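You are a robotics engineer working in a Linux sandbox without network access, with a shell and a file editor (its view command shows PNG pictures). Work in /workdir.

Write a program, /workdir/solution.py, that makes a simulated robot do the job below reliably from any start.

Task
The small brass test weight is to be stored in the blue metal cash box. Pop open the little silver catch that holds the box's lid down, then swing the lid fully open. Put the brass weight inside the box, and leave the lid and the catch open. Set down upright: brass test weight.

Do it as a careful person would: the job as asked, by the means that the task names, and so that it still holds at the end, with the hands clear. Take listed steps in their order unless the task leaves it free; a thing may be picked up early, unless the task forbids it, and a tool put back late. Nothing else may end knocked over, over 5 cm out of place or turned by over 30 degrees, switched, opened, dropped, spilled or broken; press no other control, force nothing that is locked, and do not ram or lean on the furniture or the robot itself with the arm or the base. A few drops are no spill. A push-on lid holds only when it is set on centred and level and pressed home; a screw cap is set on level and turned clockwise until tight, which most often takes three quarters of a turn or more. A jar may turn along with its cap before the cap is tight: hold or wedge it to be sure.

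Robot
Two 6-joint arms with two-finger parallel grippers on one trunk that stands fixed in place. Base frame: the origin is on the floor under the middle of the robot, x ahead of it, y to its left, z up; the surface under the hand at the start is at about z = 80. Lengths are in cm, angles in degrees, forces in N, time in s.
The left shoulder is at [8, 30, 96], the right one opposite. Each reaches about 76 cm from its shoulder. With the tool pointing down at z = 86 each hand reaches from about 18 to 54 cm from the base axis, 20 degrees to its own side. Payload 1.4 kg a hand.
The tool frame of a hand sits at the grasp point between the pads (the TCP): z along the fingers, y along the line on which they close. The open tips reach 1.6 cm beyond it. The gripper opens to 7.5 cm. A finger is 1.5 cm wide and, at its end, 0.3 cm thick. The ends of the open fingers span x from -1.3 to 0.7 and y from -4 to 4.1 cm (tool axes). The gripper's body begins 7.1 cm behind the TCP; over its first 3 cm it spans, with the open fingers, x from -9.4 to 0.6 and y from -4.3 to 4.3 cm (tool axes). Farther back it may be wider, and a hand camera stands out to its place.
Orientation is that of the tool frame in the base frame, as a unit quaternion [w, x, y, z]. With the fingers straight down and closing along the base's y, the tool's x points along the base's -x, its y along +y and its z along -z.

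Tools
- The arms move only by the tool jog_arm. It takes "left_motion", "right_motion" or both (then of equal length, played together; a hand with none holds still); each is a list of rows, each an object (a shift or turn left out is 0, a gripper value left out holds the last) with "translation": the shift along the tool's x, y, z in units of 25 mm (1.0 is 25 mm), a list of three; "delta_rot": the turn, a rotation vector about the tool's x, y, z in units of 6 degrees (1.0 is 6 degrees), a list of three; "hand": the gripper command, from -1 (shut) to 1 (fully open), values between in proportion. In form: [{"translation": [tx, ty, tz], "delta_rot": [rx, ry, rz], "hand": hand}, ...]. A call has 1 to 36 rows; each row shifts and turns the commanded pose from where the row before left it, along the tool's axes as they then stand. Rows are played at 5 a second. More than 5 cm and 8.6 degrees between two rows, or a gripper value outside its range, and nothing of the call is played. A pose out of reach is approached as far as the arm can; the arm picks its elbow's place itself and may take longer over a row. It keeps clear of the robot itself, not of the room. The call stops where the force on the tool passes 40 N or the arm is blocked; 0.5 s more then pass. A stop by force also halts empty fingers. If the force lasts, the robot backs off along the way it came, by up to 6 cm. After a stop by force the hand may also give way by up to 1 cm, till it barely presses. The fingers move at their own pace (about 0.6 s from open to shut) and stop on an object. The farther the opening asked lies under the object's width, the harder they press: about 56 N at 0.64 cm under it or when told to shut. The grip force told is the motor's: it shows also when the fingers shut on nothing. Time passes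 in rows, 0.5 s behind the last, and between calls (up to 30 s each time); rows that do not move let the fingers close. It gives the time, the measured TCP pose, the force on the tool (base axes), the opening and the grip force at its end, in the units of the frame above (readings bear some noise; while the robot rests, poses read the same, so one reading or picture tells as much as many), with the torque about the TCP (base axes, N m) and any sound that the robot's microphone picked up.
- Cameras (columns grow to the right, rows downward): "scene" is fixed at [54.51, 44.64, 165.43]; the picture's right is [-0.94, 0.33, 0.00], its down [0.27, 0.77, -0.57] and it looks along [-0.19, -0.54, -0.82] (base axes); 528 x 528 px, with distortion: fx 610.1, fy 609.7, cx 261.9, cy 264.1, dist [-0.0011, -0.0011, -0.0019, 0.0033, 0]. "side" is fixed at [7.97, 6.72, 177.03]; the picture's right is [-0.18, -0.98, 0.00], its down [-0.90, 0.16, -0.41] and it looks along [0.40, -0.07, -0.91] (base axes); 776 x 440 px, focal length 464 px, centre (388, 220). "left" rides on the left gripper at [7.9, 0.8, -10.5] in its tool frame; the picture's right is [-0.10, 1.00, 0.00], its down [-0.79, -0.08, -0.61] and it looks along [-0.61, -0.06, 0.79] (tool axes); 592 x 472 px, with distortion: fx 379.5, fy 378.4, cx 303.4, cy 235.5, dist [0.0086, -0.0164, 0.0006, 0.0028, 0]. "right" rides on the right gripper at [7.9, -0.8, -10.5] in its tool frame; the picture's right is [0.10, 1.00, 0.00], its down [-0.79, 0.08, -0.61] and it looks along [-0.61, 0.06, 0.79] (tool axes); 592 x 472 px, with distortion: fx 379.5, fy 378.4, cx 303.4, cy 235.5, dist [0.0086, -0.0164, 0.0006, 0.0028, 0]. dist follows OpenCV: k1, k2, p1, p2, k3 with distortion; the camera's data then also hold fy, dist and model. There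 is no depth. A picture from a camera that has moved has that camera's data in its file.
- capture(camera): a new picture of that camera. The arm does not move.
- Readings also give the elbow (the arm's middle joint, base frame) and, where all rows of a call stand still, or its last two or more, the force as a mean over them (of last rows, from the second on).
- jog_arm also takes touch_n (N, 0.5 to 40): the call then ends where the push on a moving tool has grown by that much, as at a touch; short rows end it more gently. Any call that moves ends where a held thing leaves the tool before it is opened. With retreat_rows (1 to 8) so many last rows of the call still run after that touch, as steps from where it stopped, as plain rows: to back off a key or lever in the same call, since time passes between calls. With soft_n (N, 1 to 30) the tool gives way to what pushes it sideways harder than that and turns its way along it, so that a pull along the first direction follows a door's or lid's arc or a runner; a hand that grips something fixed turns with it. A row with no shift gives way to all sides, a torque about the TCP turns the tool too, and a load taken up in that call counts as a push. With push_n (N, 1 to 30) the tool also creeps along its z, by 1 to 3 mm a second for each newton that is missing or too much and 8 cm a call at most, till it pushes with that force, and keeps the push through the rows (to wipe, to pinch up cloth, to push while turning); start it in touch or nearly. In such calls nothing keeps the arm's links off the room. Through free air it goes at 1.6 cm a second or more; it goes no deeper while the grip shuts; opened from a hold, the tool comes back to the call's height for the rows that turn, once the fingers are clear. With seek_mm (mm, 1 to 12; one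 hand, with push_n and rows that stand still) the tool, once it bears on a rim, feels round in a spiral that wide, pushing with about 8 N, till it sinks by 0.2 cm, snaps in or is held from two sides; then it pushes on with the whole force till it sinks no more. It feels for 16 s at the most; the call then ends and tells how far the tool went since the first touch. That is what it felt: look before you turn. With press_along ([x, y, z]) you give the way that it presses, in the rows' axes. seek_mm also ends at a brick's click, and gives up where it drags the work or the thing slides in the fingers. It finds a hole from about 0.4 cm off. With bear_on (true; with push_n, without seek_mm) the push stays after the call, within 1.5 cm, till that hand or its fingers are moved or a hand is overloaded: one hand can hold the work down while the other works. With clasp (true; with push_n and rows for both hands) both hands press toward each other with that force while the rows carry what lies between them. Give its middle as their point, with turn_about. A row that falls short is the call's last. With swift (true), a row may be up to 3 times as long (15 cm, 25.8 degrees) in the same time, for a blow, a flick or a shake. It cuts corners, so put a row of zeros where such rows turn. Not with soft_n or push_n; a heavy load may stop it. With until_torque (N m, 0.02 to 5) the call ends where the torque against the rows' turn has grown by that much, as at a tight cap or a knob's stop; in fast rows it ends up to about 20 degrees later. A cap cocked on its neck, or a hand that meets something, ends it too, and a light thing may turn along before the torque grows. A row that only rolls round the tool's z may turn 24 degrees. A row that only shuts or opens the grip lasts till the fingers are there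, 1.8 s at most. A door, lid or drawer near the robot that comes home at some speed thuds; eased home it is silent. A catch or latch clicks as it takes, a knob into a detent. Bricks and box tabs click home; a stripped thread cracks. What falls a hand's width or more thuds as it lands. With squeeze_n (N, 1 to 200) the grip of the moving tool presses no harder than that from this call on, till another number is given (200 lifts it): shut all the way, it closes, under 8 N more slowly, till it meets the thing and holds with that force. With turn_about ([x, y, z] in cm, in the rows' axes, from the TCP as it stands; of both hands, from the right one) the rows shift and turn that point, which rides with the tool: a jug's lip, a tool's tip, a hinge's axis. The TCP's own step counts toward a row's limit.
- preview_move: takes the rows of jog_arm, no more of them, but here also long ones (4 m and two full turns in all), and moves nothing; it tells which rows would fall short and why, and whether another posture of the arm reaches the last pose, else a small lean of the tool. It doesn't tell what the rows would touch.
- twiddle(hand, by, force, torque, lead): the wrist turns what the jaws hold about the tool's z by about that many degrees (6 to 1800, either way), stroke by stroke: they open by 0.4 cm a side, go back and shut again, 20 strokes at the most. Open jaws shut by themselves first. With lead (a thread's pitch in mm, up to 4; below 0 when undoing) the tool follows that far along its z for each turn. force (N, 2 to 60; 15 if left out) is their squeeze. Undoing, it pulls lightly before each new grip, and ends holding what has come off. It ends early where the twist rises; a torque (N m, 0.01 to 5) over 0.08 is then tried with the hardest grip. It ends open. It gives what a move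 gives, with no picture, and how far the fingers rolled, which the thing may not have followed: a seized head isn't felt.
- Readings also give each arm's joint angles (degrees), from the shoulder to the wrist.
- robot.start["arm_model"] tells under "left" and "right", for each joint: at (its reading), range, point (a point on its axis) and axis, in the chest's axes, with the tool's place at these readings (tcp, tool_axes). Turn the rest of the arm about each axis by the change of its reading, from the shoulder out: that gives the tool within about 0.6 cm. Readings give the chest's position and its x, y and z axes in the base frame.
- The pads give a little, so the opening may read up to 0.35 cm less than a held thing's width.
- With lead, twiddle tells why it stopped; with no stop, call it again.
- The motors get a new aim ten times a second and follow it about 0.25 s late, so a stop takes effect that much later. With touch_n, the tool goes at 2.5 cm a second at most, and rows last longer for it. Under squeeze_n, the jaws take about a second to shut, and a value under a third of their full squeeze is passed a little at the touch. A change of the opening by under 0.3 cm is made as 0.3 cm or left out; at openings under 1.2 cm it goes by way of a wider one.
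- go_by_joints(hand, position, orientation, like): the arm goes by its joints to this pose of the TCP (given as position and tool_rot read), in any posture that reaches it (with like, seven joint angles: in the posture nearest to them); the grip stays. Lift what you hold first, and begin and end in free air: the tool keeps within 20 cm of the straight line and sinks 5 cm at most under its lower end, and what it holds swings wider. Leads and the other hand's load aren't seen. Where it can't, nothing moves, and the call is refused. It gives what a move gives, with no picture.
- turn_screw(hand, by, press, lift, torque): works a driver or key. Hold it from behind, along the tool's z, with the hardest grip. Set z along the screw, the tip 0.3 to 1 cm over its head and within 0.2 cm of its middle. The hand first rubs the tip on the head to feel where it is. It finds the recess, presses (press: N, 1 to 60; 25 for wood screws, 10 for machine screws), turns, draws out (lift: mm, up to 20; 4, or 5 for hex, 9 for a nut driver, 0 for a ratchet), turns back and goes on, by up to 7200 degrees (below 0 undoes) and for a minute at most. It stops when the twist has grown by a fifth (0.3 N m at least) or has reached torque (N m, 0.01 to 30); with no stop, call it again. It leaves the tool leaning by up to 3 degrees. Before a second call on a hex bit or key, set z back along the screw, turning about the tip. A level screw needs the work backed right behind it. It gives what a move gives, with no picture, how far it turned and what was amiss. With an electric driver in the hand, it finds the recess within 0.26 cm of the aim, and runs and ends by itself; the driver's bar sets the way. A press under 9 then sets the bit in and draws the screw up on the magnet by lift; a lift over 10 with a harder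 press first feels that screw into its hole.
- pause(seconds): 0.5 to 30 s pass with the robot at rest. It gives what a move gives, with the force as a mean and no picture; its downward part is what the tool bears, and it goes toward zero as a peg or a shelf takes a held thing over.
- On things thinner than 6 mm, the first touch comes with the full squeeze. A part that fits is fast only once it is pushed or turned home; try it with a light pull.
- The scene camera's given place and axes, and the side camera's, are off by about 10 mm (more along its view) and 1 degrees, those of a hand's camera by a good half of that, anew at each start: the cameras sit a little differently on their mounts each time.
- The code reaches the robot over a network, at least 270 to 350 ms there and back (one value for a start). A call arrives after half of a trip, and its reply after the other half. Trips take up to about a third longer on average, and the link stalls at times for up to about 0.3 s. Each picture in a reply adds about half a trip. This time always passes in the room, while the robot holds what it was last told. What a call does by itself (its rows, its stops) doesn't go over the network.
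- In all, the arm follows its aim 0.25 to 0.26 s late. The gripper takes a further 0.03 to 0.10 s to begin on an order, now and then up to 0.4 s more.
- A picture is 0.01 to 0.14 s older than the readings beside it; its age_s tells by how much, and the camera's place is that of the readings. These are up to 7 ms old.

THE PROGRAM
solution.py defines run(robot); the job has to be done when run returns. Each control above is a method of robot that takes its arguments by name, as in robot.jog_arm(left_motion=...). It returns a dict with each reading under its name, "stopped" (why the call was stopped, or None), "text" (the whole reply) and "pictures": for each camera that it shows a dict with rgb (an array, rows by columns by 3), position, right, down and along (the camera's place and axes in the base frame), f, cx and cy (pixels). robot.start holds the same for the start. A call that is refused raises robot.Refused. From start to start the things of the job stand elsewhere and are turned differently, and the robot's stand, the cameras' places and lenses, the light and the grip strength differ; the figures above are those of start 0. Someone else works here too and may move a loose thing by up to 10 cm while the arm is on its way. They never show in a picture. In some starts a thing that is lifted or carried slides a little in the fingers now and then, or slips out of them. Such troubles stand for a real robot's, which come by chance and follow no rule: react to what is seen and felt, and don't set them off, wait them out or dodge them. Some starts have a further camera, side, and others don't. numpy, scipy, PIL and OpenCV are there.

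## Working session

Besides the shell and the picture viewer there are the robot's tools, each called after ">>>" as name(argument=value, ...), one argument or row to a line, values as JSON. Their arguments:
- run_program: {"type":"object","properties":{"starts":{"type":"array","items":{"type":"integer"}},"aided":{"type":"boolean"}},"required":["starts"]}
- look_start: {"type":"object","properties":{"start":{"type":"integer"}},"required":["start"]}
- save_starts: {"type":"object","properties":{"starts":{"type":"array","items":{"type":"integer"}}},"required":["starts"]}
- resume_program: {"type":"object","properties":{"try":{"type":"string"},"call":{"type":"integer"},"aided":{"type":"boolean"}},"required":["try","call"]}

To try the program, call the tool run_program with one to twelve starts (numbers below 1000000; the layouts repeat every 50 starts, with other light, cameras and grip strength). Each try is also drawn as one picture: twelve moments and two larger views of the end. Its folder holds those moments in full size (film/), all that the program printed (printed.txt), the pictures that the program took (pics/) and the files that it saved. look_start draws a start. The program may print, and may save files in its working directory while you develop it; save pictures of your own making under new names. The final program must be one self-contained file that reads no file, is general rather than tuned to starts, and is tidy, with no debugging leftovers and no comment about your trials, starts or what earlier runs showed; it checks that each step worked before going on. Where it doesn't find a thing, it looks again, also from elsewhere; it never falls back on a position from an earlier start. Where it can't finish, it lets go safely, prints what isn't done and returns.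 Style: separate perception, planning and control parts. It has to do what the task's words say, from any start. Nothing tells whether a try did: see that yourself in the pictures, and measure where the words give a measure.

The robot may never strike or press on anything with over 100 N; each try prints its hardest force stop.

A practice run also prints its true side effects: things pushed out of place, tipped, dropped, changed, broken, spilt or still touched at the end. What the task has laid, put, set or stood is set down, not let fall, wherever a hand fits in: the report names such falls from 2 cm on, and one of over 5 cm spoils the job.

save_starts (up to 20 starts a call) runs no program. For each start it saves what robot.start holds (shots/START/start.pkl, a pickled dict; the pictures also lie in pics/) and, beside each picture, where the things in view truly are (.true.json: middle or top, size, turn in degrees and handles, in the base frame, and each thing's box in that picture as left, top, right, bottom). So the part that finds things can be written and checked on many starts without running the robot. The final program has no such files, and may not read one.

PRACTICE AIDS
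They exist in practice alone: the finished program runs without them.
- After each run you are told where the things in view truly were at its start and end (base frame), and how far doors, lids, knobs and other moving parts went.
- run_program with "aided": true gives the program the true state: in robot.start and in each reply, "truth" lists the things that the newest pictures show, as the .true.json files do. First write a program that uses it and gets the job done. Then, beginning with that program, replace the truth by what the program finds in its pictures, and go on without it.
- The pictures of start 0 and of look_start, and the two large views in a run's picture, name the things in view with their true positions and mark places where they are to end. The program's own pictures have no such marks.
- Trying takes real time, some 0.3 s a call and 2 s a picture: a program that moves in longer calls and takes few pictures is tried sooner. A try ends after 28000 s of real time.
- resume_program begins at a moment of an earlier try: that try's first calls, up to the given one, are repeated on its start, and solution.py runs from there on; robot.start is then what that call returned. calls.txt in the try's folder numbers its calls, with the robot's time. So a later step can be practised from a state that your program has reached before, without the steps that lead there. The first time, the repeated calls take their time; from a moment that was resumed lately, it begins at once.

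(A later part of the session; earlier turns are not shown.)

View /workdir/v/a.png

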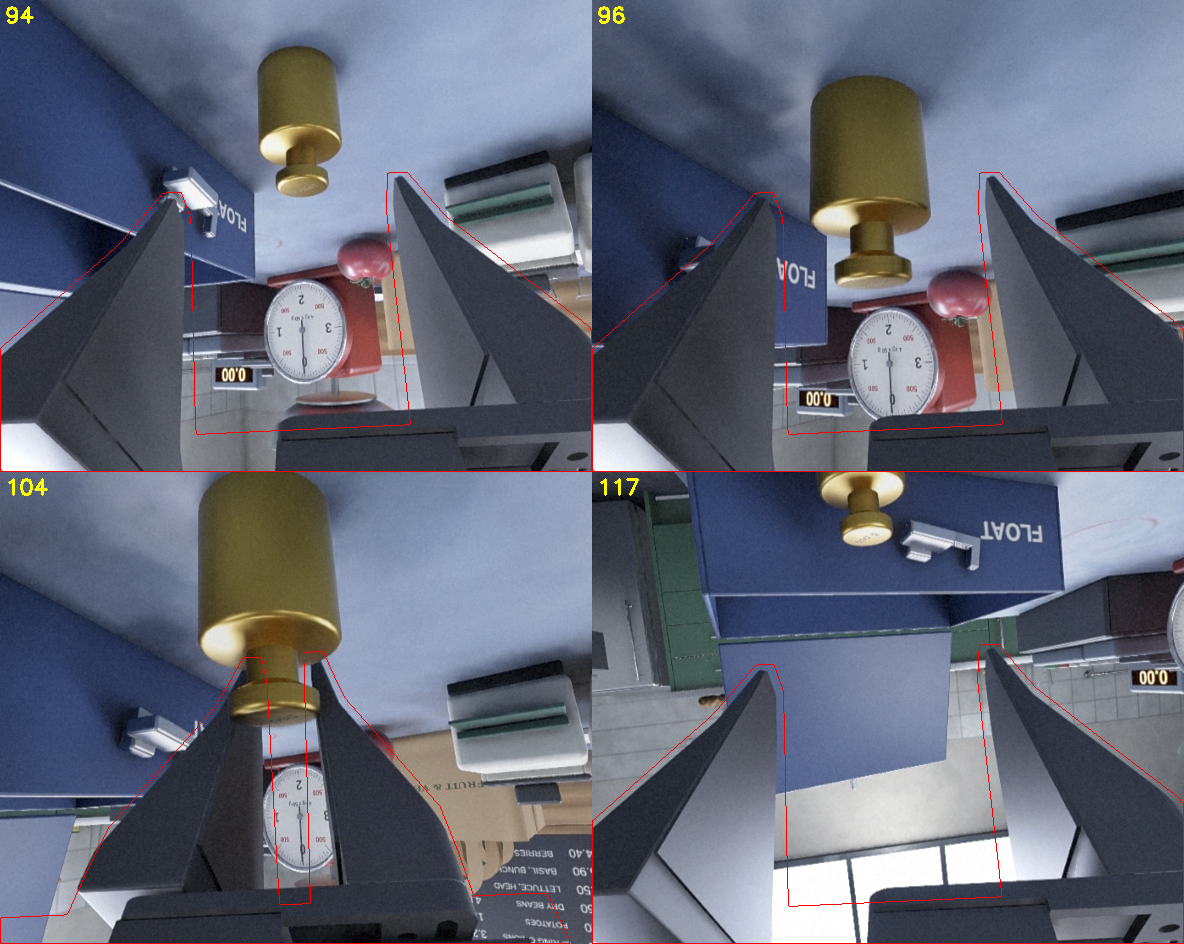

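```bash
cd /workdir && grep -l "held thing left" runs/*/log.txt | head -40; echo; for f in $(grep -l "held thing left" runs/*/log.txt); do echo $f; grep "held thing left" $f | cut -c1-60,150-260; done; ls runs | wc -l
```

```text
runs/015_start10/log.txt
runs/015_start12/log.txt
runs/016_start24/log.txt
runs/025_start30/log.txt
runs/026_start55/log.txt
runs/027_start55/log.txt

runs/015_start10/log.txt
#30 PRINT A step failed: the right arm was stopped: stopped ed one. T[c0.0 l-0.0 b54.8,-20.1,60.0 w43.7,28.1,83.0/0]
runs/015_start12/log.txt
#261 PRINT A step failed: the right arm was stopped: stoppedred one. T[c80.0 l105.0 b50.5,-4.7,58.0 w49.3,20.8,83.0/0]
runs/016_start24/log.txt
#117 PRINT A step failed: the left arm was stopped: stopped ed one. T[c79.0 l105.0 b60.4,-11.4,157.0 w56.9,-9.0,83.3/0]
runs/025_start30/log.txt
#170 PRINT A step failed: the left arm was stopped: stopped d one. T[c74.8 l105.0 b48.8,-22.8,134.0 w38.6,5.6,81.9/90]
runs/026_start55/log.txt
#145 PRINT A step failed: the left arm was stopped: stopped d one. T[c80.0 l105.0 b61.0,-1.8,169.0 w63.8,11.9,83.0/0]
runs/027_start55/log.txt
#100 PRINT A step failed: the left arm was stopped: stopped d one. T[c79.9 l105.0 b61.2,-3.9,161.0 w64.6,11.6,83.1/0]
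#105 PRINT A step failed: the left arm was stopped: stopped ed one. T[c79.9 l105.0 b61.0,-4.3,162.0 w60.3,9.1,83.0/0]
89
```

```bash
cd /workdir && sed -n 330,701p src/b_perception.py
```

```text
        fits.append(BoxFit(place(x), root @ x, root @ spread @ root.T,
                           on_edge[:len(big)].sum() / max(shown, 0.25 * len(big)), box_contrast(view, big, place(x), 3.0),
                           (detail * count + 0.55 * 20) / (count + 20)))
    fit = max(fits, key=lambda fit: fit.quality)
    fit.merit += lid_agreement(view, fit.relative, lid)
    return fit


def search_box(view, camera, lid):
    """Looks all over the counter for the box. Returns its pose there, and the fit."""
    places = grid(np.arange(NEAREST_EDGE + 10.0, 85.0, 1.5), np.arange(-55.0, 55.0, 1.5), (TABLE,))
    back = inverse(camera)
    core = view.project(places[:, None] + grid((-4, 0, 4), (-4, 0, 4), (6,)), back)
    blue = np.where(view.shows(core), view.nearest(view.blue, core), 0.0).mean(-1)
    places = places[np.argsort(-blue)[:500]]
    guesses, scores = [], []
    for yaw in np.arange(0.0, 180.0 if lid < 1.0 else 360.0, 6.0):
        boxes = pose(turn(Z, yaw), places)
        outline = block_outline(box_blocks(lid), at(inverse(boxes[0]), camera[:3, 3]), 3.0)
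        guesses.append(np.c_[places, np.full(len(places), yaw)])
        scores.append(box_contrast(view, outline, back @ boxes, 1.2 * view.focal[0] / norm(camera[:3, 3] - places[0])))
    covariance = np.diag([1.6, 1.6, 1.2, 1.0, 1.0, 5.0]) ** 2
    fits = [fit_box(view, inverse(pose(turn(Z, guess[3]), guess[:3])) @ camera, covariance, lid)
            for guess in distinct(np.concatenate(guesses), np.concatenate(scores), 4, np.array([3, 3, 1, 15]))]
    fit = max(fits, key=lambda fit: fit.quality)
    box = camera @ fit.relative
    return pose(turn(Z, heading(box)), (box[0, 3], box[1, 3], TABLE)), fit


def facing_evidence(view, relative):
    """Above 0 where the tab and the catch show on the side that the pose calls the front."""
    votes = []
    for T in (relative, relative @ pose(turn(Z, 180.0))):
        parts = [edge_support(view, block_outline(blocks, inverse(T)[:3, 3], 0.25, (SHUT_BOX,)), T)
                 for blocks in ((TAB,), (HOOK_BAR, WING))]
        votes.append(sum((share - 0.35) * min(1.0, count / 25) for share, count in parts))
    return votes[0] - votes[1]


LID_ANGLES = (LID_OPEN, 100.0, 95.0, 89.0, 80.0, 68.0, 55.0, 42.0, 28.0, 14.0, 0.0)
CATCH_ANGLES = np.arange(0.0, CATCH_OPEN + 1, 2.0)


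def catch_evidence(view, relative, lid):
    """How well the picture agrees with each of CATCH_ANGLES."""
    eye = inverse(relative)[:3, 3]
    others = box_blocks(lid) + box_fittings(lid)
    known = view.project(block_outline(others, eye, 0.04).points, relative)
    taken = np.ones(view.free.shape, np.uint8)
    taken[tuple(np.clip(np.rint(known), 0, view.size - 1).astype(int).T[::-1])] = 0
    taken = cv2.distanceTransform(taken, cv2.DIST_L2, 3) < 2.5
    shifts = grid(*[np.arange(-3.0, 3.1, 1.0)] * 2)
    evidence = []
    for angle in CATCH_ANGLES:
        outline = block_outline([block.moved(catch_frame(angle)) for block in (HOOK_ARM, HOOK_BAR, WING)], eye, 0.12,
                                others + (HUB.moved(catch_frame(angle)),))
        pixels, normals = outline.in_picture(view, relative)
        counts = view.shows(pixels) & ~view.nearest(taken, pixels)
        pixels = pixels + shifts[:, None]
        across, along = (norm(view.nearest(view.colour, pixels + step) - view.nearest(view.colour, pixels - step))
                         for step in (1.3 * normals, 1.3 * normals[:, ::-1] * (-1, 1)))
        across = np.clip((across - along) / 0.25, 0, 1)
        scores = ((across - 0.25) * counts * np.where(outline.rim, 1.0, 0.5)).sum(-1) * 0.12
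        evidence.append((scores - 0.04 * (shifts ** 2).sum(-1)).max())
    return np.array(evidence) * min(1.0, 0.25 + catch_aspect(eye))


def catch_aspect(eyes):
    """How well eyes in the box's frame can tell the catch's angle: 0 from its edge, 1 from aslant, 2 from its front."""
    front = -unit(eyes - CATCH_PIVOT - 2.0 * Z + 0.5 * Y)[..., 1]
    return np.minimum(np.abs(front) / 0.35, 1.0) + np.clip(front / 0.6, 0.0, 1.0)


def counter_edge(views, cameras, box):
    """How far ahead of the robot the light counter begins against the dark floor; at the latest, it does at the box."""
    ahead, across = np.arange(max(NEAREST_EDGE, box[0, 3] - 32.0), box[0, 3] - 3.0, 0.5), np.arange(-35.0, 45.0)
    points, steps = grid(ahead, across, (TABLE,)).reshape(len(ahead), -1, 3), 0.0
    for view, camera in zip(views, cameras):
        near, far = (view.project(points + shift * X, inverse(camera)) for shift in (-1.5, 1.5))
        step = view.nearest(view.colour[..., 2], far) - view.nearest(view.colour[..., 2], near)
        steps = steps + (np.clip(step, -0.8, 0.8) * view.shows(near) * view.shows(far)).sum(-1)
    steps = np.convolve(steps, np.ones(5) / 5, "same")
    return ahead[steps.argmax()] if steps.max() > 6.0 else apply(box, BODY.corners())[:, 0].min()


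def shop_blocks(edge, box):
    """Room for the shop's own things, behind the counter's edge: low ones first, nearer on the left, then tall ones."""
    behind = apply(box, BODY.corners())[:, 0].max()
    return [Block((edge + 31.0, box[1, 3] + 15.0, 70), (200, 150, 88)),
            Block((max(edge + 40.0, behind + 2.0), -150, 70), (200, 150, 87.5)),
            Block((max(edge + 45.0, behind + 6.0), -150, 70), (200, 150, 200))]


def brass_map(view):
    """From 0 to 1, how much each pixel looks like brass."""
    red, green, blue = np.moveaxis(view.colour, -1, 0)
    yellow = np.clip(((red + green) / 2 - blue - 0.08) / 0.25, 0, 1)
    return yellow * np.clip(np.minimum(0.62 - (red - green), red - green + 0.25) / 0.12, 0, 1) * view.free


class WeightMatcher:
    """Tells how well poses of the weight, near a point in the camera's frame, cover the brass in a picture."""

    PARTS = [np.array([(r * math.cos(a), r * math.sin(a), z) for r, z in rings for a in np.radians(np.arange(0, 360, 20))])
             for rings in WEIGHT_RINGS]
    SIZE, REACH = 96, 6.5

    def __init__(self, view, centre, hiders):
        self.view, self.middle = view, view.project(centre)
        self.step = 2 * self.REACH * view.focal[0] / norm(centre) / (centre[2] / norm(centre)) ** 1.5 / self.SIZE
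        offsets = (grid(*[np.arange(self.SIZE)] * 2)[:, ::-1] - self.SIZE / 2) * self.step
        pixels = self.middle + offsets
        shown = view.shows(pixels)
        brass = view.nearest(brass_map(view), pixels) * shown
        points = view.rays(pixels) * norm(centre)
        for block in hiders:
            shown &= ~block.hides(np.zeros(3), points) | (brass > 0.5)
        self.shown, self.brass = shown.astype(np.float32), (brass * shown).astype(np.float32)

    def cover(self, poses):
        """For each pose, the pixels that the weight covers."""
        masks = np.zeros((len(poses), self.SIZE, self.SIZE), np.uint8)
        for part in self.PARTS:
            corners = ((self.view.project(part, poses) - self.middle) / self.step + self.SIZE / 2) * 16
            for mask, points in zip(masks, np.rint(corners).astype(np.int32)):
                cv2.fillConvexPoly(mask, cv2.convexHull(points), 1, shift=4)
        return masks.reshape(len(poses), -1).astype(np.float32)

    def match(self, poses):
        """1 where the weight covers all the brass and nothing else; what is hidden counts for little."""
        masks = self.cover(poses)
        shown = masks @ self.shown
        return 2 * (masks @ self.brass) / (shown + self.brass.sum() + 0.08 * (masks.sum(-1) - shown) + 1.0)

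    def fit(self, place, spread, loose):
        """The best pose that `place` makes of some numbers, and its match. Numbers cost the less the looser they are."""
        def judge(numbers):
            return self.match(place(numbers)) - 0.01 * ((numbers / loose) ** 2).sum(-1)

        seeds = scatter(300, *[(-2 * width, 2 * width) for width in spread])
        numbers, score = evolve(judge, seeds, 0.4 * np.array(spread), rounds=7, size=90)
        return place(numbers[None])[0], score


def find_weight(view, camera, box, lid, allowed, bias, axis=Z):
    """Looks for the weight at points that a function allows. Returns its pose and match.

    It is taken to stand unless lying matches better by `bias`, or it is seen to lie along its former axis.
    """
    back, best = inverse(camera), (None, 0.0)
    hiders = [block.moved(back @ box) for block in solid_parts(lid)]
    blobs = cv2.morphologyEx((brass_map(view) > 0.5).astype(np.uint8), cv2.MORPH_CLOSE, np.ones((5, 5), np.uint8))
    _, _, sizes, middles = cv2.connectedComponentsWithStats(blobs)
    rays = view.rays(middles) @ camera[:3, :3].T
    ranges = (camera[2, 3] - TABLE - 2.8) / np.maximum(-rays[:, 2], 0.05)
    points = camera[:3, 3] + ranges[:, None] * rays
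    shares = sizes[:, cv2.CC_STAT_AREA] * (ranges / view.focal[0]) ** 2 / 20.0
    likely = np.flatnonzero((shares > 0.15) & (shares < 4.0) & allowed(points))
    for index in sorted(likely, key=lambda index: abs(math.log(shares[index])))[:4]:
        matcher = WeightMatcher(view, at(back, points[index]), hiders)
        inside = BODY.distance(at(inverse(box), points[index])) < 0
        foot = np.array([points[index, 0], points[index, 1], TABLE + FLOOR * inside])
        upright = matcher.fit(lambda x: back @ standing(foot + x), (1.0, 1.0, 0.3), (20, 20, 0.7))
        toppled = matcher.fit(lambda x: back @ lying(foot + x[:, :3], x[:, 3]), (0.6, 0.6, 0.3, 90), (20, 20, 0.7, 1e6))
        as_before = (camera @ toppled[0])[:3, 2] @ axis > 0.9
        relative, score = upright if upright[1] > toppled[1] - (-0.04 if as_before else bias) else toppled
        pixels = view.project(np.concatenate(WeightMatcher.PARTS), relative)
        if score > best[1] and ((pixels > 0) & (pixels < view.size)).all(-1).mean() > 0.6:
            best = (camera @ relative, score)
    return best


def find_load(view, mount, grasp):
    """The pose of the tool in the frame of the weight that it holds, starting from a guess, and the match."""
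    guess, back = inverse(grasp), inverse(mount)
    centre = at(guess, WEIGHT_CORE)
    matcher = WeightMatcher(view, at(back, centre), ())
    relative, score = matcher.fit(lambda x: back @ nudge(guess, np.c_[x[:, :3], 0 * x[:, 3], x[:, 3], 0 * x[:, 3]], centre),
                                  (0.5, 0.1, 0.5, 8.0), (0.7, 0.2, 0.7, 10.0))
    return inverse(mount @ relative), score


class Tracker:
    """A Kalman filter over the box's place, the place where it belongs, and the errors of arms and fixed cameras."""

    ARM_SPREAD = (0.4, 0.8, 0.6, 1.8, 1.0, 2.0, 0.5, 0.4, 0.5, 0.4, 0.6, 0.1)
    ARM_DRIFT = np.array([0.0, 0.0, 0.0, 0.4, 0.3, 0.4, 0.15, 0.15, 0.15, 0.0, 0.0, 0.0])
    CAMERA_SPREAD = (1.0, 1.0, 1.3, 0.8, 0.8, 0.8)
    FIT_ERROR = np.array([0.03, 0.03, 0.03, 0.12, 0.12, 0.12])

    def __init__(self, arms, fixed):
        self.arms, self.fixed, self.mounts, self.last_joints = arms, fixed, {}, {}
        spreads, self.slots = [1.0] * 6, {"box": slice(0, 3), "home": slice(3, 6)}
        for name in list(arms) + list(fixed):
            spread = self.ARM_SPREAD if name in arms else self.CAMERA_SPREAD
            self.slots[name] = slice(len(spreads), len(spreads) + len(spread))
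            spreads += spread
        self.state, self.covariance = np.zeros(len(spreads)), np.diag(spreads) ** 2

    def box(self, state=None, slot="box"):
        x, y, yaw = (self.state if state is None else state)[self.slots[slot]]
        return pose(turn(Z, yaw), (x, y, TABLE))

    def arm(self, side, state=None):
        return self.arms[side].corrected((self.state if state is None else state)[self.slots[side]].copy())

    def camera(self, name, joints=None, state=None):
        if name in self.arms:
            return self.arm(name, state).tool(joints) @ self.mounts[name]
        errors = (self.state if state is None else state)[self.slots[name]]
        return nudge(self.fixed[name], errors, self.fixed[name][:3, 3])

    def loosen(self, name, spread):
        self.covariance[self.slots[name], self.slots[name]] += np.diag(spread) ** 2

    def reset(self, name, values, spread):
        slot = self.slots[name]
        self.state[slot] = values
        self.covariance[slot, :] = self.covariance[:, slot] = 0.0
        self.loosen(name, spread)

    def put_box(self, box):
        self.reset("box", (box[0, 3], box[1, 3], heading(box)), (2.0, 2.0, 3.0))

    def forget_arm(self, side):
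        self.reset(side, 0.0, self.ARM_SPREAD)

    def mark_home(self):
        self.state[3:6] = self.state[:3]
        self.covariance[3:6, :] = self.covariance[:3, :]
        self.covariance[:, 3:6] = self.covariance[:, :3]

    def move_box(self, move):
        """Takes the box to a pose in its present frame."""
        self.state[:3] += np.r_[self.box()[:2, :3] @ move[:3, 3], heading(move)]

    def observe(self, view, lids, catch=None, doubt=(0.0, 0.0, 0.0)):
        """Fits the box at some lid angles, and takes in the best fit if it is good. Returns it and its lid angle.

        `doubt` tells how far the box may have been moved meanwhile.
        """
        name, joints = view.name, view.joints
        if name in self.arms:
            moved = norm(joints - self.last_joints.get(name, joints))
            self.loosen(name, self.ARM_DRIFT * min(1.0, 0.2 + moved / 60))
            self.last_joints[name] = joints
        covariance = self.covariance.copy()
        covariance[:3, :3] += np.diag(doubt) ** 2
        states = self.state + np.r_[[np.zeros(len(self.state))], 1e-3 * np.eye(len(self.state))]
        cameras = np.array([inverse(self.box(state)) @ self.camera(name, joints, state) for state in states])
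        changes = cameras[1:] @ inverse(cameras[0])
        slopes = np.c_[at(changes, BODY.middle) - BODY.middle, rotation_vector(changes[:, :3, :3])].T / 1e-3
        expected = slopes @ covariance @ slopes.T + np.diag(self.FIT_ERROR) ** 2
        fit, lid = max(((fit_box(view, cameras[0], expected, lid, box_fittings(lid, catch)), lid) for lid in lids),
                       key=lambda pair: pair[0].merit + 0.1 * (pair[1] == LID_OPEN))
        fit.surprise = math.sqrt(fit.change @ np.linalg.solve(expected, fit.change))
        if fit.is_good():
            gain = covariance @ slopes.T @ np.linalg.inv(expected)
            self.state += gain @ fit.change
            self.covariance = covariance - gain @ (expected - fit.covariance) @ gain.T
        return fit, lid


class Scene:
    """What is known of the things, and how pictures correct it.

    `seen_catch` is the catch's angle where it is sure enough to help in fitting the box.
    `touched` tells that the robot has been at the box since it was last seen, `handled` that it ever has.
    """

    GOOD_MATCH = 0.62

    def __init__(self, tracker):
        self.tracker, self.edge = tracker, None
        self.facing_sure = self.touched = self.handled = False
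        self.catch, self.seen_catch, self.lid = 0.0, 0.0, 0.0
        self.weight, self.dropped = None, False

    @property
    def box(self):
        return self.tracker.box()

    @property
    def home(self):
        """The place where the box belongs, in the box's frame."""
        return inverse(self.box) @ self.tracker.box(slot="home")

    def camera(self, view):
        return self.tracker.camera(view.name, view.joints)

    def is_near_home(self, shift, spin):
        return norm(self.home[:3, 3]) < shift and abs(heading(self.home)) < spin

    def note_touch(self):
        self.touched = self.handled = True

    def note_seen(self, home):
        """The box belongs where it is before the robot handles it, or where someone else has moved it since `home` held."""
        if not self.handled:
            self.tracker.mark_home()
        elif not self.touched and norm((self.home - home)[:3, 3]) > 3.5:
            moved = self.box @ home
            self.tracker.state[3:6] = moved[0, 3], moved[1, 3], heading(moved)
        self.touched = False

    def find_box(self, views):
        """Looks for the box anywhere in some pictures. Returns whether it is found."""
        found = []
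        for lid in (self.lid, LID_OPEN if self.lid < 50 else 0.0, 70.0, 35.0):
            found += [(view, lid) + search_box(view, self.camera(view), lid) for view in views]
            _, lid, box, fit = max(found, key=lambda entry: entry[3].merit)
            if self.catch < 20 or fit.merit > 2.2:
                break
        if not fit.is_good():
            return False
        if lid < 1:
            votes = [facing_evidence(view, fit.relative) * np.sign(other[:3, 0] @ box[:3, 0])
                     for view, angle, other, fit in found if angle < 1 and fit.is_good() and norm((other - box)[:3, 3]) < 7]
            facing = box[:3, 0] @ self.box[:3, 0] if self.facing_sure else sum(votes)
            box = box @ pose(turn(Z, 180.0 * (facing < 0)))
        lids, home = LID_ANGLES if lid > 0 or (self.touched and self.catch >= 20) else (lid,), self.home
        self.tracker.put_box(box)
        self.lid = max((self.tracker.observe(view, lids) for view in views), key=lambda pair: pair[0].merit)[1]
        self.note_seen(home)
        return True

    def find_edge(self, views):
        self.edge = counter_edge(views, [self.camera(view) for view in views], self.box)

    def see_box(self, view, lids=None, doubt=(0.05, 0.05, 0.2)):
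        """Corrects the box's pose, and the lid's angle among some, from a hand camera's picture. Returns the fit."""
        home = self.home
        view.cover_brass()
        for spread in (doubt, (1.5, 1.5, 4.0), (4.0, 4.0, 8.0)):
            fit, lid = self.tracker.observe(view, lids or (self.lid,), self.seen_catch, spread)
            if fit.is_good():
                self.lid = lid
                self.note_seen(home)
                break
        if not self.facing_sure and self.lid < 1 and fit.support > 0.5:
            self.facing_sure = True
            if facing_evidence(view, fit.relative) < 0:
                self.tracker.state[[2, 5]] += 180.0
        return fit

    def read_catch(self, view, fit):
        """Weighs a picture against the angle that the catch is expected at."""
        evidence = catch_evidence(view, fit.relative, self.lid)
        self.catch = CATCH_ANGLES[(evidence - np.minimum(((CATCH_ANGLES - self.catch) / 25) ** 2, 1.5)).argmax()]
        self.seen_catch = self.catch if evidence.max() > 4 else None

    def is_free_counter(self, points):
        """Whether points are over the counter, and not among the shop's own things."""
        among = np.min([block.distance(points) for block in shop_blocks(self.edge, self.box)], 0) < -2.0
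        return (points[:, 0] > self.edge - 4) & (np.abs(points[:, 1]) < 60) & ~among

    def find_weight(self, views):
        """Looks for the weight anywhere on the free counter or in the box. Returns whether its place is known."""
        weight, match = max((find_weight(view, self.camera(view), self.box, self.lid, self.is_free_counter,
                                         0.05 if self.dropped else 0.2) for view in views), key=lambda pair: pair[1])
        if match > self.GOOD_MATCH:
            self.weight = weight
        return self.weight is not None

    def see_weight(self, view, reach=12.0):
        """The weight's pose near where it was, from a hand camera's picture, or None."""
        def allowed(points):
            return (norm(points - at(self.weight, WEIGHT_CORE)) < reach) & self.is_free_counter(points)

        weight, match = find_weight(view, self.camera(view), self.box, self.lid, allowed, 0.05 if self.dropped else 0.1,
                                    self.weight[:3, 2])
        return weight if match > self.GOOD_MATCH else None
```

```bash
cd /workdir && grep -n "" runs/026_start55/log.txt | sed -n '/#13[4-9] /,/#16[0-9] pick_up/p' | cut -c1-220 | head -50; echo; grep -n "" runs/016_start24/log.txt | sed -n '/#11[0-9] /p' | cut -c1-220
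```

```text
138:#134  weight left 0.79 [65.17  9.94 82.83] up1
139:#135 play l tip[ -2.71 -11.52   7.45] lag[ 0.2  -0.1   0.39] w7.52 T[c79.6 l105.0 b61.0,-1.8,169.0 w65.7,11.3,83.0/0]
140:#136  weight left 0.90 [65.19  9.78 82.86] up1
141:#137 play l tip[ -3.16 -11.04   5.95] lag[-0.43  0.19  1.48] w7.52 T[c77.3 l105.0 b61.0,-1.8,169.0 w65.7,11.3,83.0/0]
142:#138 play l tip[ -2.93 -11.01   5.79] lag[-0.47  0.55  1.88] w7.52 T[c77.3 l105.0 b61.0,-1.8,169.0 w65.7,11.3,83.0/0]
143:#139 play l tip[ -2.81 -11.08   5.74] lag[-0.49  0.81  2.34] w7.52 T[c76.3 l105.0 b61.0,-1.8,169.0 w65.7,11.3,83.0/0]
144:#140 play l tip[ -2.7  -11.19   5.68] lag[-0.17  0.76  2.13] w7.52 T[c76.2 l105.0 b61.0,-1.8,169.0 w65.7,11.3,83.0/0]
145:#141 play l tip[ -3.26 -11.31   5.9 ] lag[-0.31  0.66  2.47] w7.52 T[c76.2 l105.0 b61.0,-1.8,169.0 w65.7,11.3,83.0/0]
146:#142 play l tip[ -3.42 -11.48   5.6 ] lag[-0.45  0.5   2.17] w2.12 T[c80.0 l105.0 b61.0,-1.8,169.0 w65.8,11.3,83.1/0]
147:#143 play l tip[ -2.99 -11.58   5.85] lag[ 0.01  0.04 -1.09] w2.12 T[c80.0 l105.0 b61.0,-1.8,169.0 w65.4,11.5,83.1/1]
148:#144 play l tip[ -1.85 -11.56   6.16] lag[ 1.08 -0.12 -2.48] w2.16 T[c80.0 l105.0 b61.0,-1.8,169.0 w63.8,11.9,83.0/0]
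149:#145 PRINT A step failed: the left arm was stopped: stopped in row 1 (left hand): the held thing left the tool; the commanded pose is now the measured one. T[c80.0 l105.0 b61.0,-1.8,169.0 w63.8,11.9,83.0/0]
150:#146 play l tip[ -2.06 -11.56   6.08] lag[-0.12  0.06 -0.09] w0.0 T[c80.0 l105.0 b61.0,-1.8,169.0 w63.8,11.9,83.0/0]
151:#147 play l tip[  1.68 -13.67   7.09] lag[ 0.09  0.22 -0.99] w0.0 T[c80.0 l105.0 b61.0,-1.8,169.0 w63.7,11.9,83.0/0]
152:#149 find_box True [ 60.45  -1.6  168.65] lid105.0 edge50.0 home[3.2,3] T[c80.0 l105.0 b61.0,-1.8,169.0 w63.7,11.9,83.0/0]
153:#150 play l tip[ 39.93 -35.77  21.23] lag[-0.15  0.01 -0.25] w0.0 T[c80.0 l105.0 b61.0,-1.8,169.0 w63.7,11.9,83.0/0]
154:#152 find_box True [ 60.47  -1.6  168.61] lid105.0 edge50.0 home[3.2,3] T[c80.0 l105.0 b61.0,-1.8,169.0 w63.7,11.9,83.0/0]
155:#154  weight scene 0.88 [63.43 12.06 82.86] up1
156:#154  weight side 0.88 [63.66 12.55 82.76] up1
157:#154 open_lid 105.0 home[3.2,3] T[c80.0 l105.0 b61.0,-1.8,169.0 w63.7,11.9,83.0/0]
158:#156 find_box True [ 60.49  -1.59 168.6 ] lid105.0 edge50.0 home[3.2,3] T[c80.0 l105.0 b61.0,-1.8,169.0 w63.7,11.9,83.0/0]
159:#158  weight scene 0.88 [63.49 11.98 82.93] up1
160:#158  weight side 0.88 [63.65 12.56 82.78] up1
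161:#159 play l tip[ 40.12 -35.75  21.22] lag[-0.06 -0.02 -0.25] w7.48 T[c80.0 l105.0 b61.0,-1.8,169.0 w63.7,11.9,83.0/0]
162:#160 play l tip[  2.45 -17.02   7.98] lag[ 0.36 -0.24  0.46] w7.48 T[c80.0 l105.0 b61.0,-1.8,169.0 w63.7,11.9,83.0/0]
163:#161  weight left 0.91 [63.17 10.69 82.8 ] up1
164:#162 play l tip[ -0.68 -11.84   3.47] lag[-0.19  0.13  0.66] w7.48 T[c80.0 l105.0 b61.0,-1.8,169.0 w63.7,11.9,83.0/0]
165:#163  weight left 0.94 [63.19 10.91 82.94] up1
166:#164 play l tip[ -0.51 -12.38   0.72] lag[-0.13  0.29  0.36] w7.48 T[c80.0 l105.0 b61.0,-1.8,169.0 w63.7,11.9,83.0/0]
167:#165 play l tip[ -0.32 -12.49   1.06] lag[ 0.24  0.16 -0.39] w7.48 T[c80.0 l105.0 b61.0,-1.8,169.0 w63.7,11.9,83.0/0]
168:#166 play l tip[ -0.48 -12.48   1.18] lag[ 0.21  0.05 -0.25] w7.48 T[c80.0 l105.0 b61.0,-1.8,169.0 w63.7,11.9,83.0/0]
169:#167 play l tip[ -0.49 -12.52   1.13] lag[ 0.19  0.01 -0.3 ] w3.84 T[c80.0 l105.0 b61.0,-1.8,169.0 w63.4,11.9,83.1/0]
170:#168 play l tip[  0.53 -12.64   1.31] lag[ 1.09 -0.51 -1.43] w3.84 T[c80.0 l105.0 b61.0,-1.8,169.0 w62.6,12.3,83.2/3]
171:#169 play l tip[  0.   -12.36   2.63] lag[ 0.53 -0.24 -1.61] w3.84 T[c80.0 l105.0 b61.0,-1.8,169.0 w63.1,12.2,84.3/2]
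172:#170 play l tip[ -0.13 -12.57   2.22] lag[ 0.43 -0.09 -1.85] w3.8 T[c80.0 l105.0 b61.0,-1.8,169.0 w63.1,12.1,83.9/2]
173:#171 play l tip[ -0.02 -12.64   2.36] lag[ 0.65 -0.15 -1.85] w3.8 T[c80.0 l105.0 b61.0,-1.8,169.0 w63.0,12.1,83.9/1]
174:#172 play l tip[ -0.42 -12.26   3.92] lag[ 0.15 -0.16 -0.34] w3.8 T[c80.0 l105.0 b61.0,-1.8,169.0 w63.4,12.0,85.5/0]
175:#173 play l tip[  0.88 -14.08   5.14] lag[ 0.07  0.06 -0.96] w3.8 T[c80.0 l105.0 b61.0,-1.8,169.0 w62.4,13.8,86.7/1]
176:#174 play l tip[  2.04 -16.2    7.88] lag[-0.23 -0.11 -0.64] w3.8 T[c80.0 l105.0 b61.0,-1.8,169.0 w61.7,16.1,89.5/0]
177:#174 pick_up l p-42 -1.1 [63.49 11.98] w3.8 strain[ 0.03 -1.99 -1.43 -1.84 -1.77  0.01] T[c80.0 l105.0 b61.0,-1.8,169.0 w61.7,16.1,89.5/0]
178:#175  load 0.94 shift[ 0.36 -0.01 -0.36] turn[-0.    1.06  0.  ] T[c80.0 l105.0 b61.0,-1.8,169.0 w61.7,16.1,89.5/0]
179:#176 play l tip[ 6.84  1.04 11.15] lag[ 0.67  0.4  -0.96] w3.8 T[c80.0 l105.0 b61.0,-1.8,169.0 w53.0,-0.7,92.6/1]
180:#177 play l tip[ 6.5   0.5  11.64] lag[ 0.63  0.15 -0.76] w3.8 T[c80.0 l105.0 b61.0,-1.8,169.0 w53.3,-0.5,93.1/1]
181:#178 play l tip[ 6.26  0.6  11.95] lag[ 0.23 -0.02  0.61] w3.8 T[c80.0 l105.0 b61.0,-1.8,169.0 w53.6,-0.4,93.4/2]
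182:#179 see_box l ok s0.69 c0.38 d0.46 sur1.3 box[ 60.46  -1.75 168.7 ] lid105.0
183:#180  load 0.86 shift[ 0.57 -0.04 -0.14] turn[-0.   -1.19  0.  ] T[c80.0 l105.0 b61.0,-1.8,169.0 w53.6,-0.4,93.4/2]
184:#181 play l tip[5.08 0.41 9.37] lag[0.   0.06 0.89] w3.8 T[c80.0 l105.0 b61.0,-1.8,169.0 w54.6,-1.3,91.0/2]
185:#182 play l tip[4.05 0.58 6.65] lag[0.15 0.15 0.49] w3.8 T[c80.0 l105.0 b61.0,-1.8,169.0 w55.6,-1.6,88.2/2]
186:#183 play l tip[3.04 0.58 3.92] lag[0.16 0.17 0.34] w3.8 T[c80.0 l105.0 b61.0,-1.8,169.0 w56.5,-1.9,85.5/2]
187:#184 play l tip[2.82 0.67 3.91] lag[-0.22  0.4   1.04] w3.8 T[c80.0 l105.0 b61.0,-1.8,169.0 w56.7,-2.0,85.5/2]

113:#110 play l tip[ -5.46 -19.77   4.14] lag[-1.58  0.05  4.36] w3.79 T[c79.0 l105.0 b60.4,-11.4,157.0 w72.1,5.1,83.1/0]
114:#111 play l tip[ -5.45 -19.91   4.04] lag[-1.57 -0.04  4.27] w3.79 T[c79.0 l105.0 b60.4,-11.4,157.0 w72.1,5.1,83.1/0]
115:#112 play l tip[ -5.01 -19.74   4.23] lag[-0.24 -0.04  1.34] w3.79 T[c79.0 l105.0 b60.4,-11.4,157.0 w71.6,5.2,83.1/0]
116:#113 play l tip[ -2.84 -19.82   7.17] lag[ 0.83  0.03 -3.2 ] w3.79 T[c79.0 l105.0 b60.4,-11.4,157.0 w69.5,6.0,85.6/1]
117:#114 play l tip[ -0.5  -19.43  11.2 ] lag[ 0.02  0.04 -1.57] w3.79 T[c79.0 l105.0 b60.4,-11.4,157.0 w67.3,6.7,89.7/3]
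118:#115 play l tip[ -0.51 -19.77  11.69] lag[ 0.    0.17 -1.1 ] w3.79 T[c79.0 l105.0 b60.4,-11.4,157.0 w67.4,6.8,90.2/4]
119:#115 pick_up l p-60K -3.9 [72.82  4.6 ] w3.79 strain[ 0.02 -1.78 -2.21 -4.58 -0.18 -0.06] T[c79.0 l105.0 b60.4,-11.4,157.0 w67.4,6.8,90.2/4]
120:#116  load 0.76 shift[-0.8   0.06 -0.24] turn[-0.   -1.18  0.  ] T[c79.0 l105.0 b60.4,-11.4,157.0 w67.4,6.8,90.2/4]
122:#117 PRINT A step failed: the left arm was stopped: stopped in row 12 (left hand): the held thing left the tool; the commanded pose is now the measured one. T[c79.0 l105.0 b60.4,-11.4,157.0 w56.9,-9.0,83.3/0]
123:#118 play l tip[ 4.7  -0.81 15.28] lag[ 1.63 -0.6  -4.04] w0.0 T[c79.0 l105.0 b60.4,-11.4,157.0 w56.9,-9.0,83.3/0]
124:#119 play l tip[ 6.61 -5.84  7.88] lag[ 2.86 -0.8  -3.73] w0.0 T[c79.0 l105.0 b60.4,-11.4,157.0 w56.9,-9.0,83.3/0]
```

```bash
cd /workdir && grep -h " load " runs/*/log.txt | awk '{print}' | sed 's/ T\[.*//' | awk '{ $1=""; print }' | sort -k2,2n | head -30; grep -h "pick_up" runs/02*/log.txt | awk '{print $4}' | sort | uniq -c | sort -k1,1nr | head -40
```

```text
 load 0.63 shift[2.01 0.05 0.76] turn[0. 9.08 0. ]
 load 0.73 shift[-0.02 0.01 0.96] turn[ 0. -29.33 0. ]
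 load 0.73 shift[-0.02 0.01 0.96] turn[ 0. -29.33 0. ]
 load 0.74 shift[-0.38 0.1 -0.22] turn[ 0. -0.71 -0. ]
 load 0.76 shift[-0.8 0.06 -0.24] turn[-0. -1.18 0. ]
 load 0.76 shift[0.65 0.02 0.66] turn[ 0. 1.59 -0. ]
 load 0.77 shift[-0.55 0.02 -0.29] turn[ 0. -0.38 -0. ]
 load 0.79 shift[-0.05 0.08 -0.45] turn[ 0. -5. 0.]
 load 0.79 shift[-0.15 0.03 -0.38] turn[ 0. -2.89 -0. ]
 load 0.83 shift[ 0.08 -0.03 -0.41] turn[ 0. -0.61 -0. ]
 load 0.83 shift[ 0.12 0.04 -0.28] turn[-0. -0.85 -0. ]
 load 0.84 shift[ 0.45 0.08 -0.58] turn[ 0. -0.26 -0. ]
 load 0.84 shift[-0.08 0. -0.3 ] turn[-0. 0.55 0. ]
 load 0.84 shift[-0.23 -0.02 -0.04] turn[-0. -0.53 0. ]
 load 0.84 shift[-0.38 0.03 -0.12] turn[-0. 1.21 0. ]
 load 0.84 shift[0.1 0.02 1.03] turn[ 0. -28.92 -0. ]
 load 0.85 shift[ 0.07 -0.04 0.02] turn[-0. 0.43 0. ]
 load 0.86 shift[ 0.57 -0.04 -0.14] turn[-0. -1.19 0. ]
 load 0.86 shift[-0.02 -0.01 -0.47] turn[ 0. -2.04 0. ]
 load 0.86 shift[-0.57 0.03 -0.03] turn[-0. 0.35 0. ]
 load 0.87 shift[ 0.01 0.02 -0.5 ] turn[ 0. -0.53 0. ]
 load 0.87 shift[ 0.62 0.07 -0.45] turn[-0. -0.3 -0. ]
 load 0.88 shift[-0.05 0.05 -0.1 ] turn[-0. -0.35 -0. ]
 load 0.88 shift[-0.11 -0.02 -0.29] turn[-0. -0.41 -0. ]
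 load 0.88 shift[-0.34 -0.01 -0.06] turn[0. 0.44 0. ]
 load 0.89 shift[ 0.08 -0.01 -0.54] turn[ 0. -0.39 0. ]
 load 0.89 shift[-0.04 -0.02 -0.14] turn[-0. 3.54 0. ]
 load 0.89 shift[-0.05 0.02 -0.17] turn[-0. -0.25 -0. ]
 load 0.89 shift[-0.1 -0. -0.18] turn[-0. -0.48 0. ]
 load 0.89 shift[-0.2 -0.01 -0.16] turn[0. 1.68 0. ]
      9 p36
      8 p-12
      7 p-30
      6 p-18
      6 p-42
      5 p-0
      5 p-24
      5 p-63K
      5 p18
      4 p-57K
      3 p-48
      3 p-6
      2 p-36
      2 p42
      2 p6
      1 p-72
      1 p-78
      1 p24
```

```bash
cd /workdir && cat dev/v2.py dev/lib.py dev/ed.py | head -120; sed -n 1,140p src/b_perception.py
```

```text
from lib import *
def loadv(f):
    out=[]
    for d in pickle.load(open(f'/workdir/runs/{f}/views.pkl','rb')):
        v=View(d['pic'],d['name']); v.free=np.unpackbits(d['free'])[:v.free.size].reshape(v.free.shape); d['v']=v; out.append(d)
    return out
def crop(v,T,blocks,centre=(0,-9,6.3),half=3.6,px=440,draw=True):
    c=v.project(np.array([centre],float),T)[0]; s=half*v.focal[0]/at(T,centre)[2]; k=px/(2*s)
    up=v.project(np.array([centre],float)+[0,0.3,1],T)[0]-c; a=math.atan2(up[0],-up[1]); R=k*np.array([[math.cos(a),math.sin(a)],[-math.sin(a),math.cos(a)]])
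    M=np.c_[R,px/2-R@c]
    im=cv2.warpAffine((255*(v.rgb[...,::-1]/255)**.7).astype(np.uint8),M,(px,px),flags=cv2.INTER_CUBIC)
    if draw:
        o=block_outline(blocks,inverse(T)[:3,3],.15)
        for u in v.project(o.points,T): cv2.circle(im,tuple(int(round(x)) for x in M@[*u,1]),1,(0,0,255),-1)
    return im
if __name__=='__main__':
    V=[d for d in loadv('010_start20') if 'pred' in d]
    mont([crop(d['v'],d['rel'],(SHUT_BOX,TAB,PIN)+CATCH) for d in V],4,'/workdir/v/a.png')
import sys,pickle,json,glob,os,time; sys.path.insert(0,'/workdir'); sys.path.insert(0,'/workdir/dev')
os.environ.setdefault('OMP_NUM_THREADS','1'); os.environ.setdefault('OPENBLAS_NUM_THREADS','1')
for _f in sorted(glob.glob('/workdir/src/*.py')): exec(compile(open(_f).read(),_f,'exec'))
from mont import mont
np.set_printoptions(suppress=True,precision=2,linewidth=200)
def load_start(s):
    st=pickle.load(open(f'/workdir/shots/{s}/start.pkl','rb'));T={}
    for f in glob.glob(f'/workdir/shots/{s}/pics/*.true.json'):
        for t in json.load(open(f))['things']: T[t['name']]=t
    return st,T
def true_box(T):
    y=np.array(T['float box lid']['pivot'][:2])-T['float box catch']['pivot'][:2]
    return pose(turn(Z,math.degrees(math.atan2(y[1],y[0]))-90),[*T['float box']['centre'][:2],80])
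def read_pose(r,h):
    w,x,y,z=r[h+'_tool_rot']; return pose(Rotation.from_quat([x,y,z,w]).as_matrix(),r[h+'_position'])
def show(view,T=None,blocks=(),k=1,mask=True):
    im=cv2.resize((255*(view.rgb[...,::-1]/255)**.75).astype(np.uint8),None,fx=k,fy=k,interpolation=cv2.INTER_CUBIC)
    if mask: cv2.drawContours(im,[c*k for c in cv2.findContours(1-view.free,cv2.RETR_LIST,cv2.CHAIN_APPROX_NONE)[0]],-1,(0,0,255),1)
    if T is not None:
        o=block_outline(blocks,inverse(T)[:3,3],.4)
        for u,r in zip(view.project(o.points,T),o.rim): cv2.circle(im,tuple(int((v+.5)*k) for v in u),1,(0,255,255) if r else (0,255,0),-1)
    return im
def sub(path, a, b, n=1):
    path='/workdir/src/'+{'a':'a_geometry','b':'b_perception','c':'c_planning','d':'d_catch','e':'e_lid','f':'f_weight','g':'g_control','h':'h_job'}[path]+'.py'
    s=open(path).read(); assert s.count(a)>=1,(path,a); open(path,'w').write(s.replace(a,b,n))
def between(path, a, b, new):
    path='/workdir/src/'+{'a':'a_geometry','b':'b_perception','c':'c_planning','d':'d_catch','e':'e_lid','f':'f_weight','g':'g_control','h':'h_job'}[path]+'.py'
    s=open(path).read(); i=s.index(a); j=s.index(b,i+1); open(path,'w').write(s[:i]+new+s[j:])


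# ======================================================================================
# Perception
# ======================================================================================

TABLE = 80.0
# Nearer than this to the robot's axis there is only the robot itself.
NEAREST_EDGE = 22.0
# One finger's outline as its hand camera sees it, from the pad's plane: back edge, then slanted edge.
FINGER_OUTLINE = (np.array([(0.65, 2.38, -6.68), (0.68, 2.34, -4.94), (0.67, 0.75, -1.11), (0.70, 0.26, 1.55)]),
                  np.array([(0.68, 0.0, 1.55), (-0.40, 0.0, 1.55), (-1.70, 0.02, 0.21), (-5.76, 0.31, -4.19)]))


def camera_pose(picture):
    axes = np.stack([picture["right"], picture["down"], picture["along"]], 1)
    return pose(Rotation.from_matrix(axes).as_matrix(), picture["position"])


class View:
    """A picture with its camera, and the joints of the arm that carries it.

    Points are given in the camera's frame unless a pose comes with them.
    """

    def __init__(self, picture, name, joints=None):
        self.name, self.joints, self.rgb, self.frame = name, joints, np.asarray(picture["rgb"]), camera_pose(picture)
        self.focal = np.array([picture["f"], picture.get("fy", picture["f"])], float)
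        self.centre = np.array([picture["cx"], picture["cy"]], float)
        self.distortion = np.array(picture.get("dist", np.zeros(5)), float)
        self.size = np.array(self.rgb.shape[1::-1])
        self.colour = np.log(cv2.GaussianBlur(self.rgb.astype(np.float32), (0, 0), 0.8) + 16.0)
        self.blue = self.colour[..., 2] - 0.7 * self.colour[..., 0] - 0.3 * self.colour[..., 1]
        self.free = np.ones(self.rgb.shape[:2], np.uint8)

    def project(self, points, T=None):
        points = points if T is None else apply(T, points)
        depth = points[..., 2:]
        x, y = np.moveaxis(np.clip(points[..., :2] / np.maximum(depth, 0.5), -20, 20), -1, 0)
        k1, k2, p1, p2, k3 = self.distortion
        r = np.minimum(x * x + y * y, 1.5)
        gain = 1 + r * (k1 + r * (k2 + r * k3))
        near = r < 1.5
        bent = np.stack([x * gain + near * (2 * p1 * x * y + p2 * (r + 2 * x * x)),
                         y * gain + near * (p1 * (r + 2 * y * y) + 2 * p2 * x * y)], -1)
        return bent * self.focal + self.centre

    def rays(self, pixels):
        """Directions in the camera's frame."""
        matrix = np.array([[self.focal[0], 0, self.centre[0]], [0, self.focal[1], self.centre[1]], [0, 0, 1]])
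        flat = cv2.undistortPoints(np.asarray(pixels, float).reshape(-1, 1, 2), matrix, self.distortion)[:, 0]
        return unit(np.c_[flat, np.ones(len(flat))]).reshape(np.shape(pixels)[:-1] + (3,))

    def nearest(self, image, pixels):
        index = np.clip(np.rint(pixels), 0, self.size - 1).astype(np.intp)
        return image[index[..., 1], index[..., 0]]

    def shows(self, pixels):
        inside = ((pixels > 2) & (pixels < self.size - 3)).all(-1)
        return inside & (self.nearest(self.free, pixels) > 0)

    def smooth(self, pixels):
        where = [pixels[..., 1], pixels[..., 0]]
        return np.stack([map_coordinates(self.colour[..., c], where, order=1, mode="nearest") for c in range(3)], -1)

    def fill(self, image, points, value):
        """Paints the convex outline of some points."""
        hull = cv2.convexHull(np.rint(self.project(points) * 16).astype(np.int32))
        cv2.fillConvexPoly(image, hull, value, shift=4)

    def cover_spheres(self, centres, radii):
        for centre, radius in zip(centres, radii):
            if centre[2] > radius + 1.0:
                pixel = self.project(centre)
                cv2.circle(self.free, tuple(int(v) for v in pixel), int(radius * self.focal[0] / centre[2]) + 1, 0, -1)

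    def cover_brass(self):
        self.free &= 1 - cv2.dilate(cv2.morphologyEx((brass_map(self) > 0.5).astype(np.uint8), cv2.MORPH_OPEN,
                                                     np.ones((5, 5), np.uint8)), np.ones((11, 11), np.uint8))

    def cover_hand(self, mount, width):
        """Masks the gripper that carries this camera."""
        back = inverse(mount)
        for sign in (-1, 1):
            sections = [[(x, sign * (width / 2 + y), z) for x in (slant, FINGER_BACK) for y in (-0.1, thick)]
                        for z, slant, thick in FINGER]
            for near, far in zip(sections, sections[1:]):
                self.fill(self.free, apply(back, near + far), 0)
        self.fill(self.free, apply(back, grid((-9.4, 0.9), (-max(4.4, width / 2 + 2.4), max(4.4, width / 2 + 2.4)),
                                              (-10.0, -6.8))), 0)
        self.free = cv2.erode(self.free, np.ones((9, 9), np.uint8))


class Outline:
    """Sample points on the edges of a model, each with its edge's direction and a step into the part."""

    def __init__(self, points, along, inward, rim):
        self.points, self.along, self.inward, self.rim = points, along, inward, rim

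    def __len__(self):
        return len(self.points)

    def pick(self, chosen):
        return Outline(self.points[chosen], self.along[chosen], self.inward[chosen], self.rim[chosen])

    def plus(self, other):
        return Outline(np.r_[self.points, other.points], np.r_[self.along, other.along],
                       np.r_[self.inward, other.inward], np.r_[self.rim, other.rim])

    def in_picture(self, view, T):
        """Pixels of the points, and unit normals that point out of the part."""
        pixels = view.project(self.points, T)
        along = unit(view.project(self.points + 0.05 * self.along, T) - pixels)
        normals = along[..., ::-1] * (-1, 1)
        inward = view.project(self.points + 0.05 * self.inward, T) - pixels
        return pixels, np.where((normals * inward).sum(-1, keepdims=True) > 0, -normals, normals)


def block_outline(blocks, eye, spacing, hiders=()):
    """The edges of blocks that an eye sees; `rim` marks those with nothing of the blocks behind them."""
    found = [np.zeros((0, 10))]
    for block in blocks:
        local, R = at(inverse(block.frame), eye) - block.middle, block.frame[:3, :3]
        for a, sb, sc in itertools.product(range(3), (-1, 1), (-1, 1)):
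            b, c = (a + 1) % 3, (a + 2) % 3
            facing = int(local[b] * sb > block.half[b]) + int(local[c] * sc > block.half[c])
            count = round(2 * block.half[a] / spacing)
            if facing and count:
                points = np.zeros((count, 3))
                points[:, a] = ((np.arange(count) + 0.5) / count * 2 - 1) * block.half[a]
                points[:, b], points[:, c] = sb * block.half[b], sc * block.half[c]
                inward = -sb * R[:, b] - sc * R[:, c]
                found.append(np.c_[apply(block.frame, points + block.middle), np.tile(R[:, a], (count, 1)),
                                   np.tile(inward, (count, 1)), np.full(count, facing == 1)])
    table = np.concatenate(found)
    outline = Outline(table[:, :3], table[:, 3:6], table[:, 6:9], table[:, 9] > 0)
    hidden = np.zeros(len(outline), bool)
    beyond = eye + 3.0 * (outline.points - 0.1 * outline.inward - eye)
    for block in tuple(blocks) + tuple(hiders):
        hidden |= block.grown(-0.03).hides(eye, outline.points)
```

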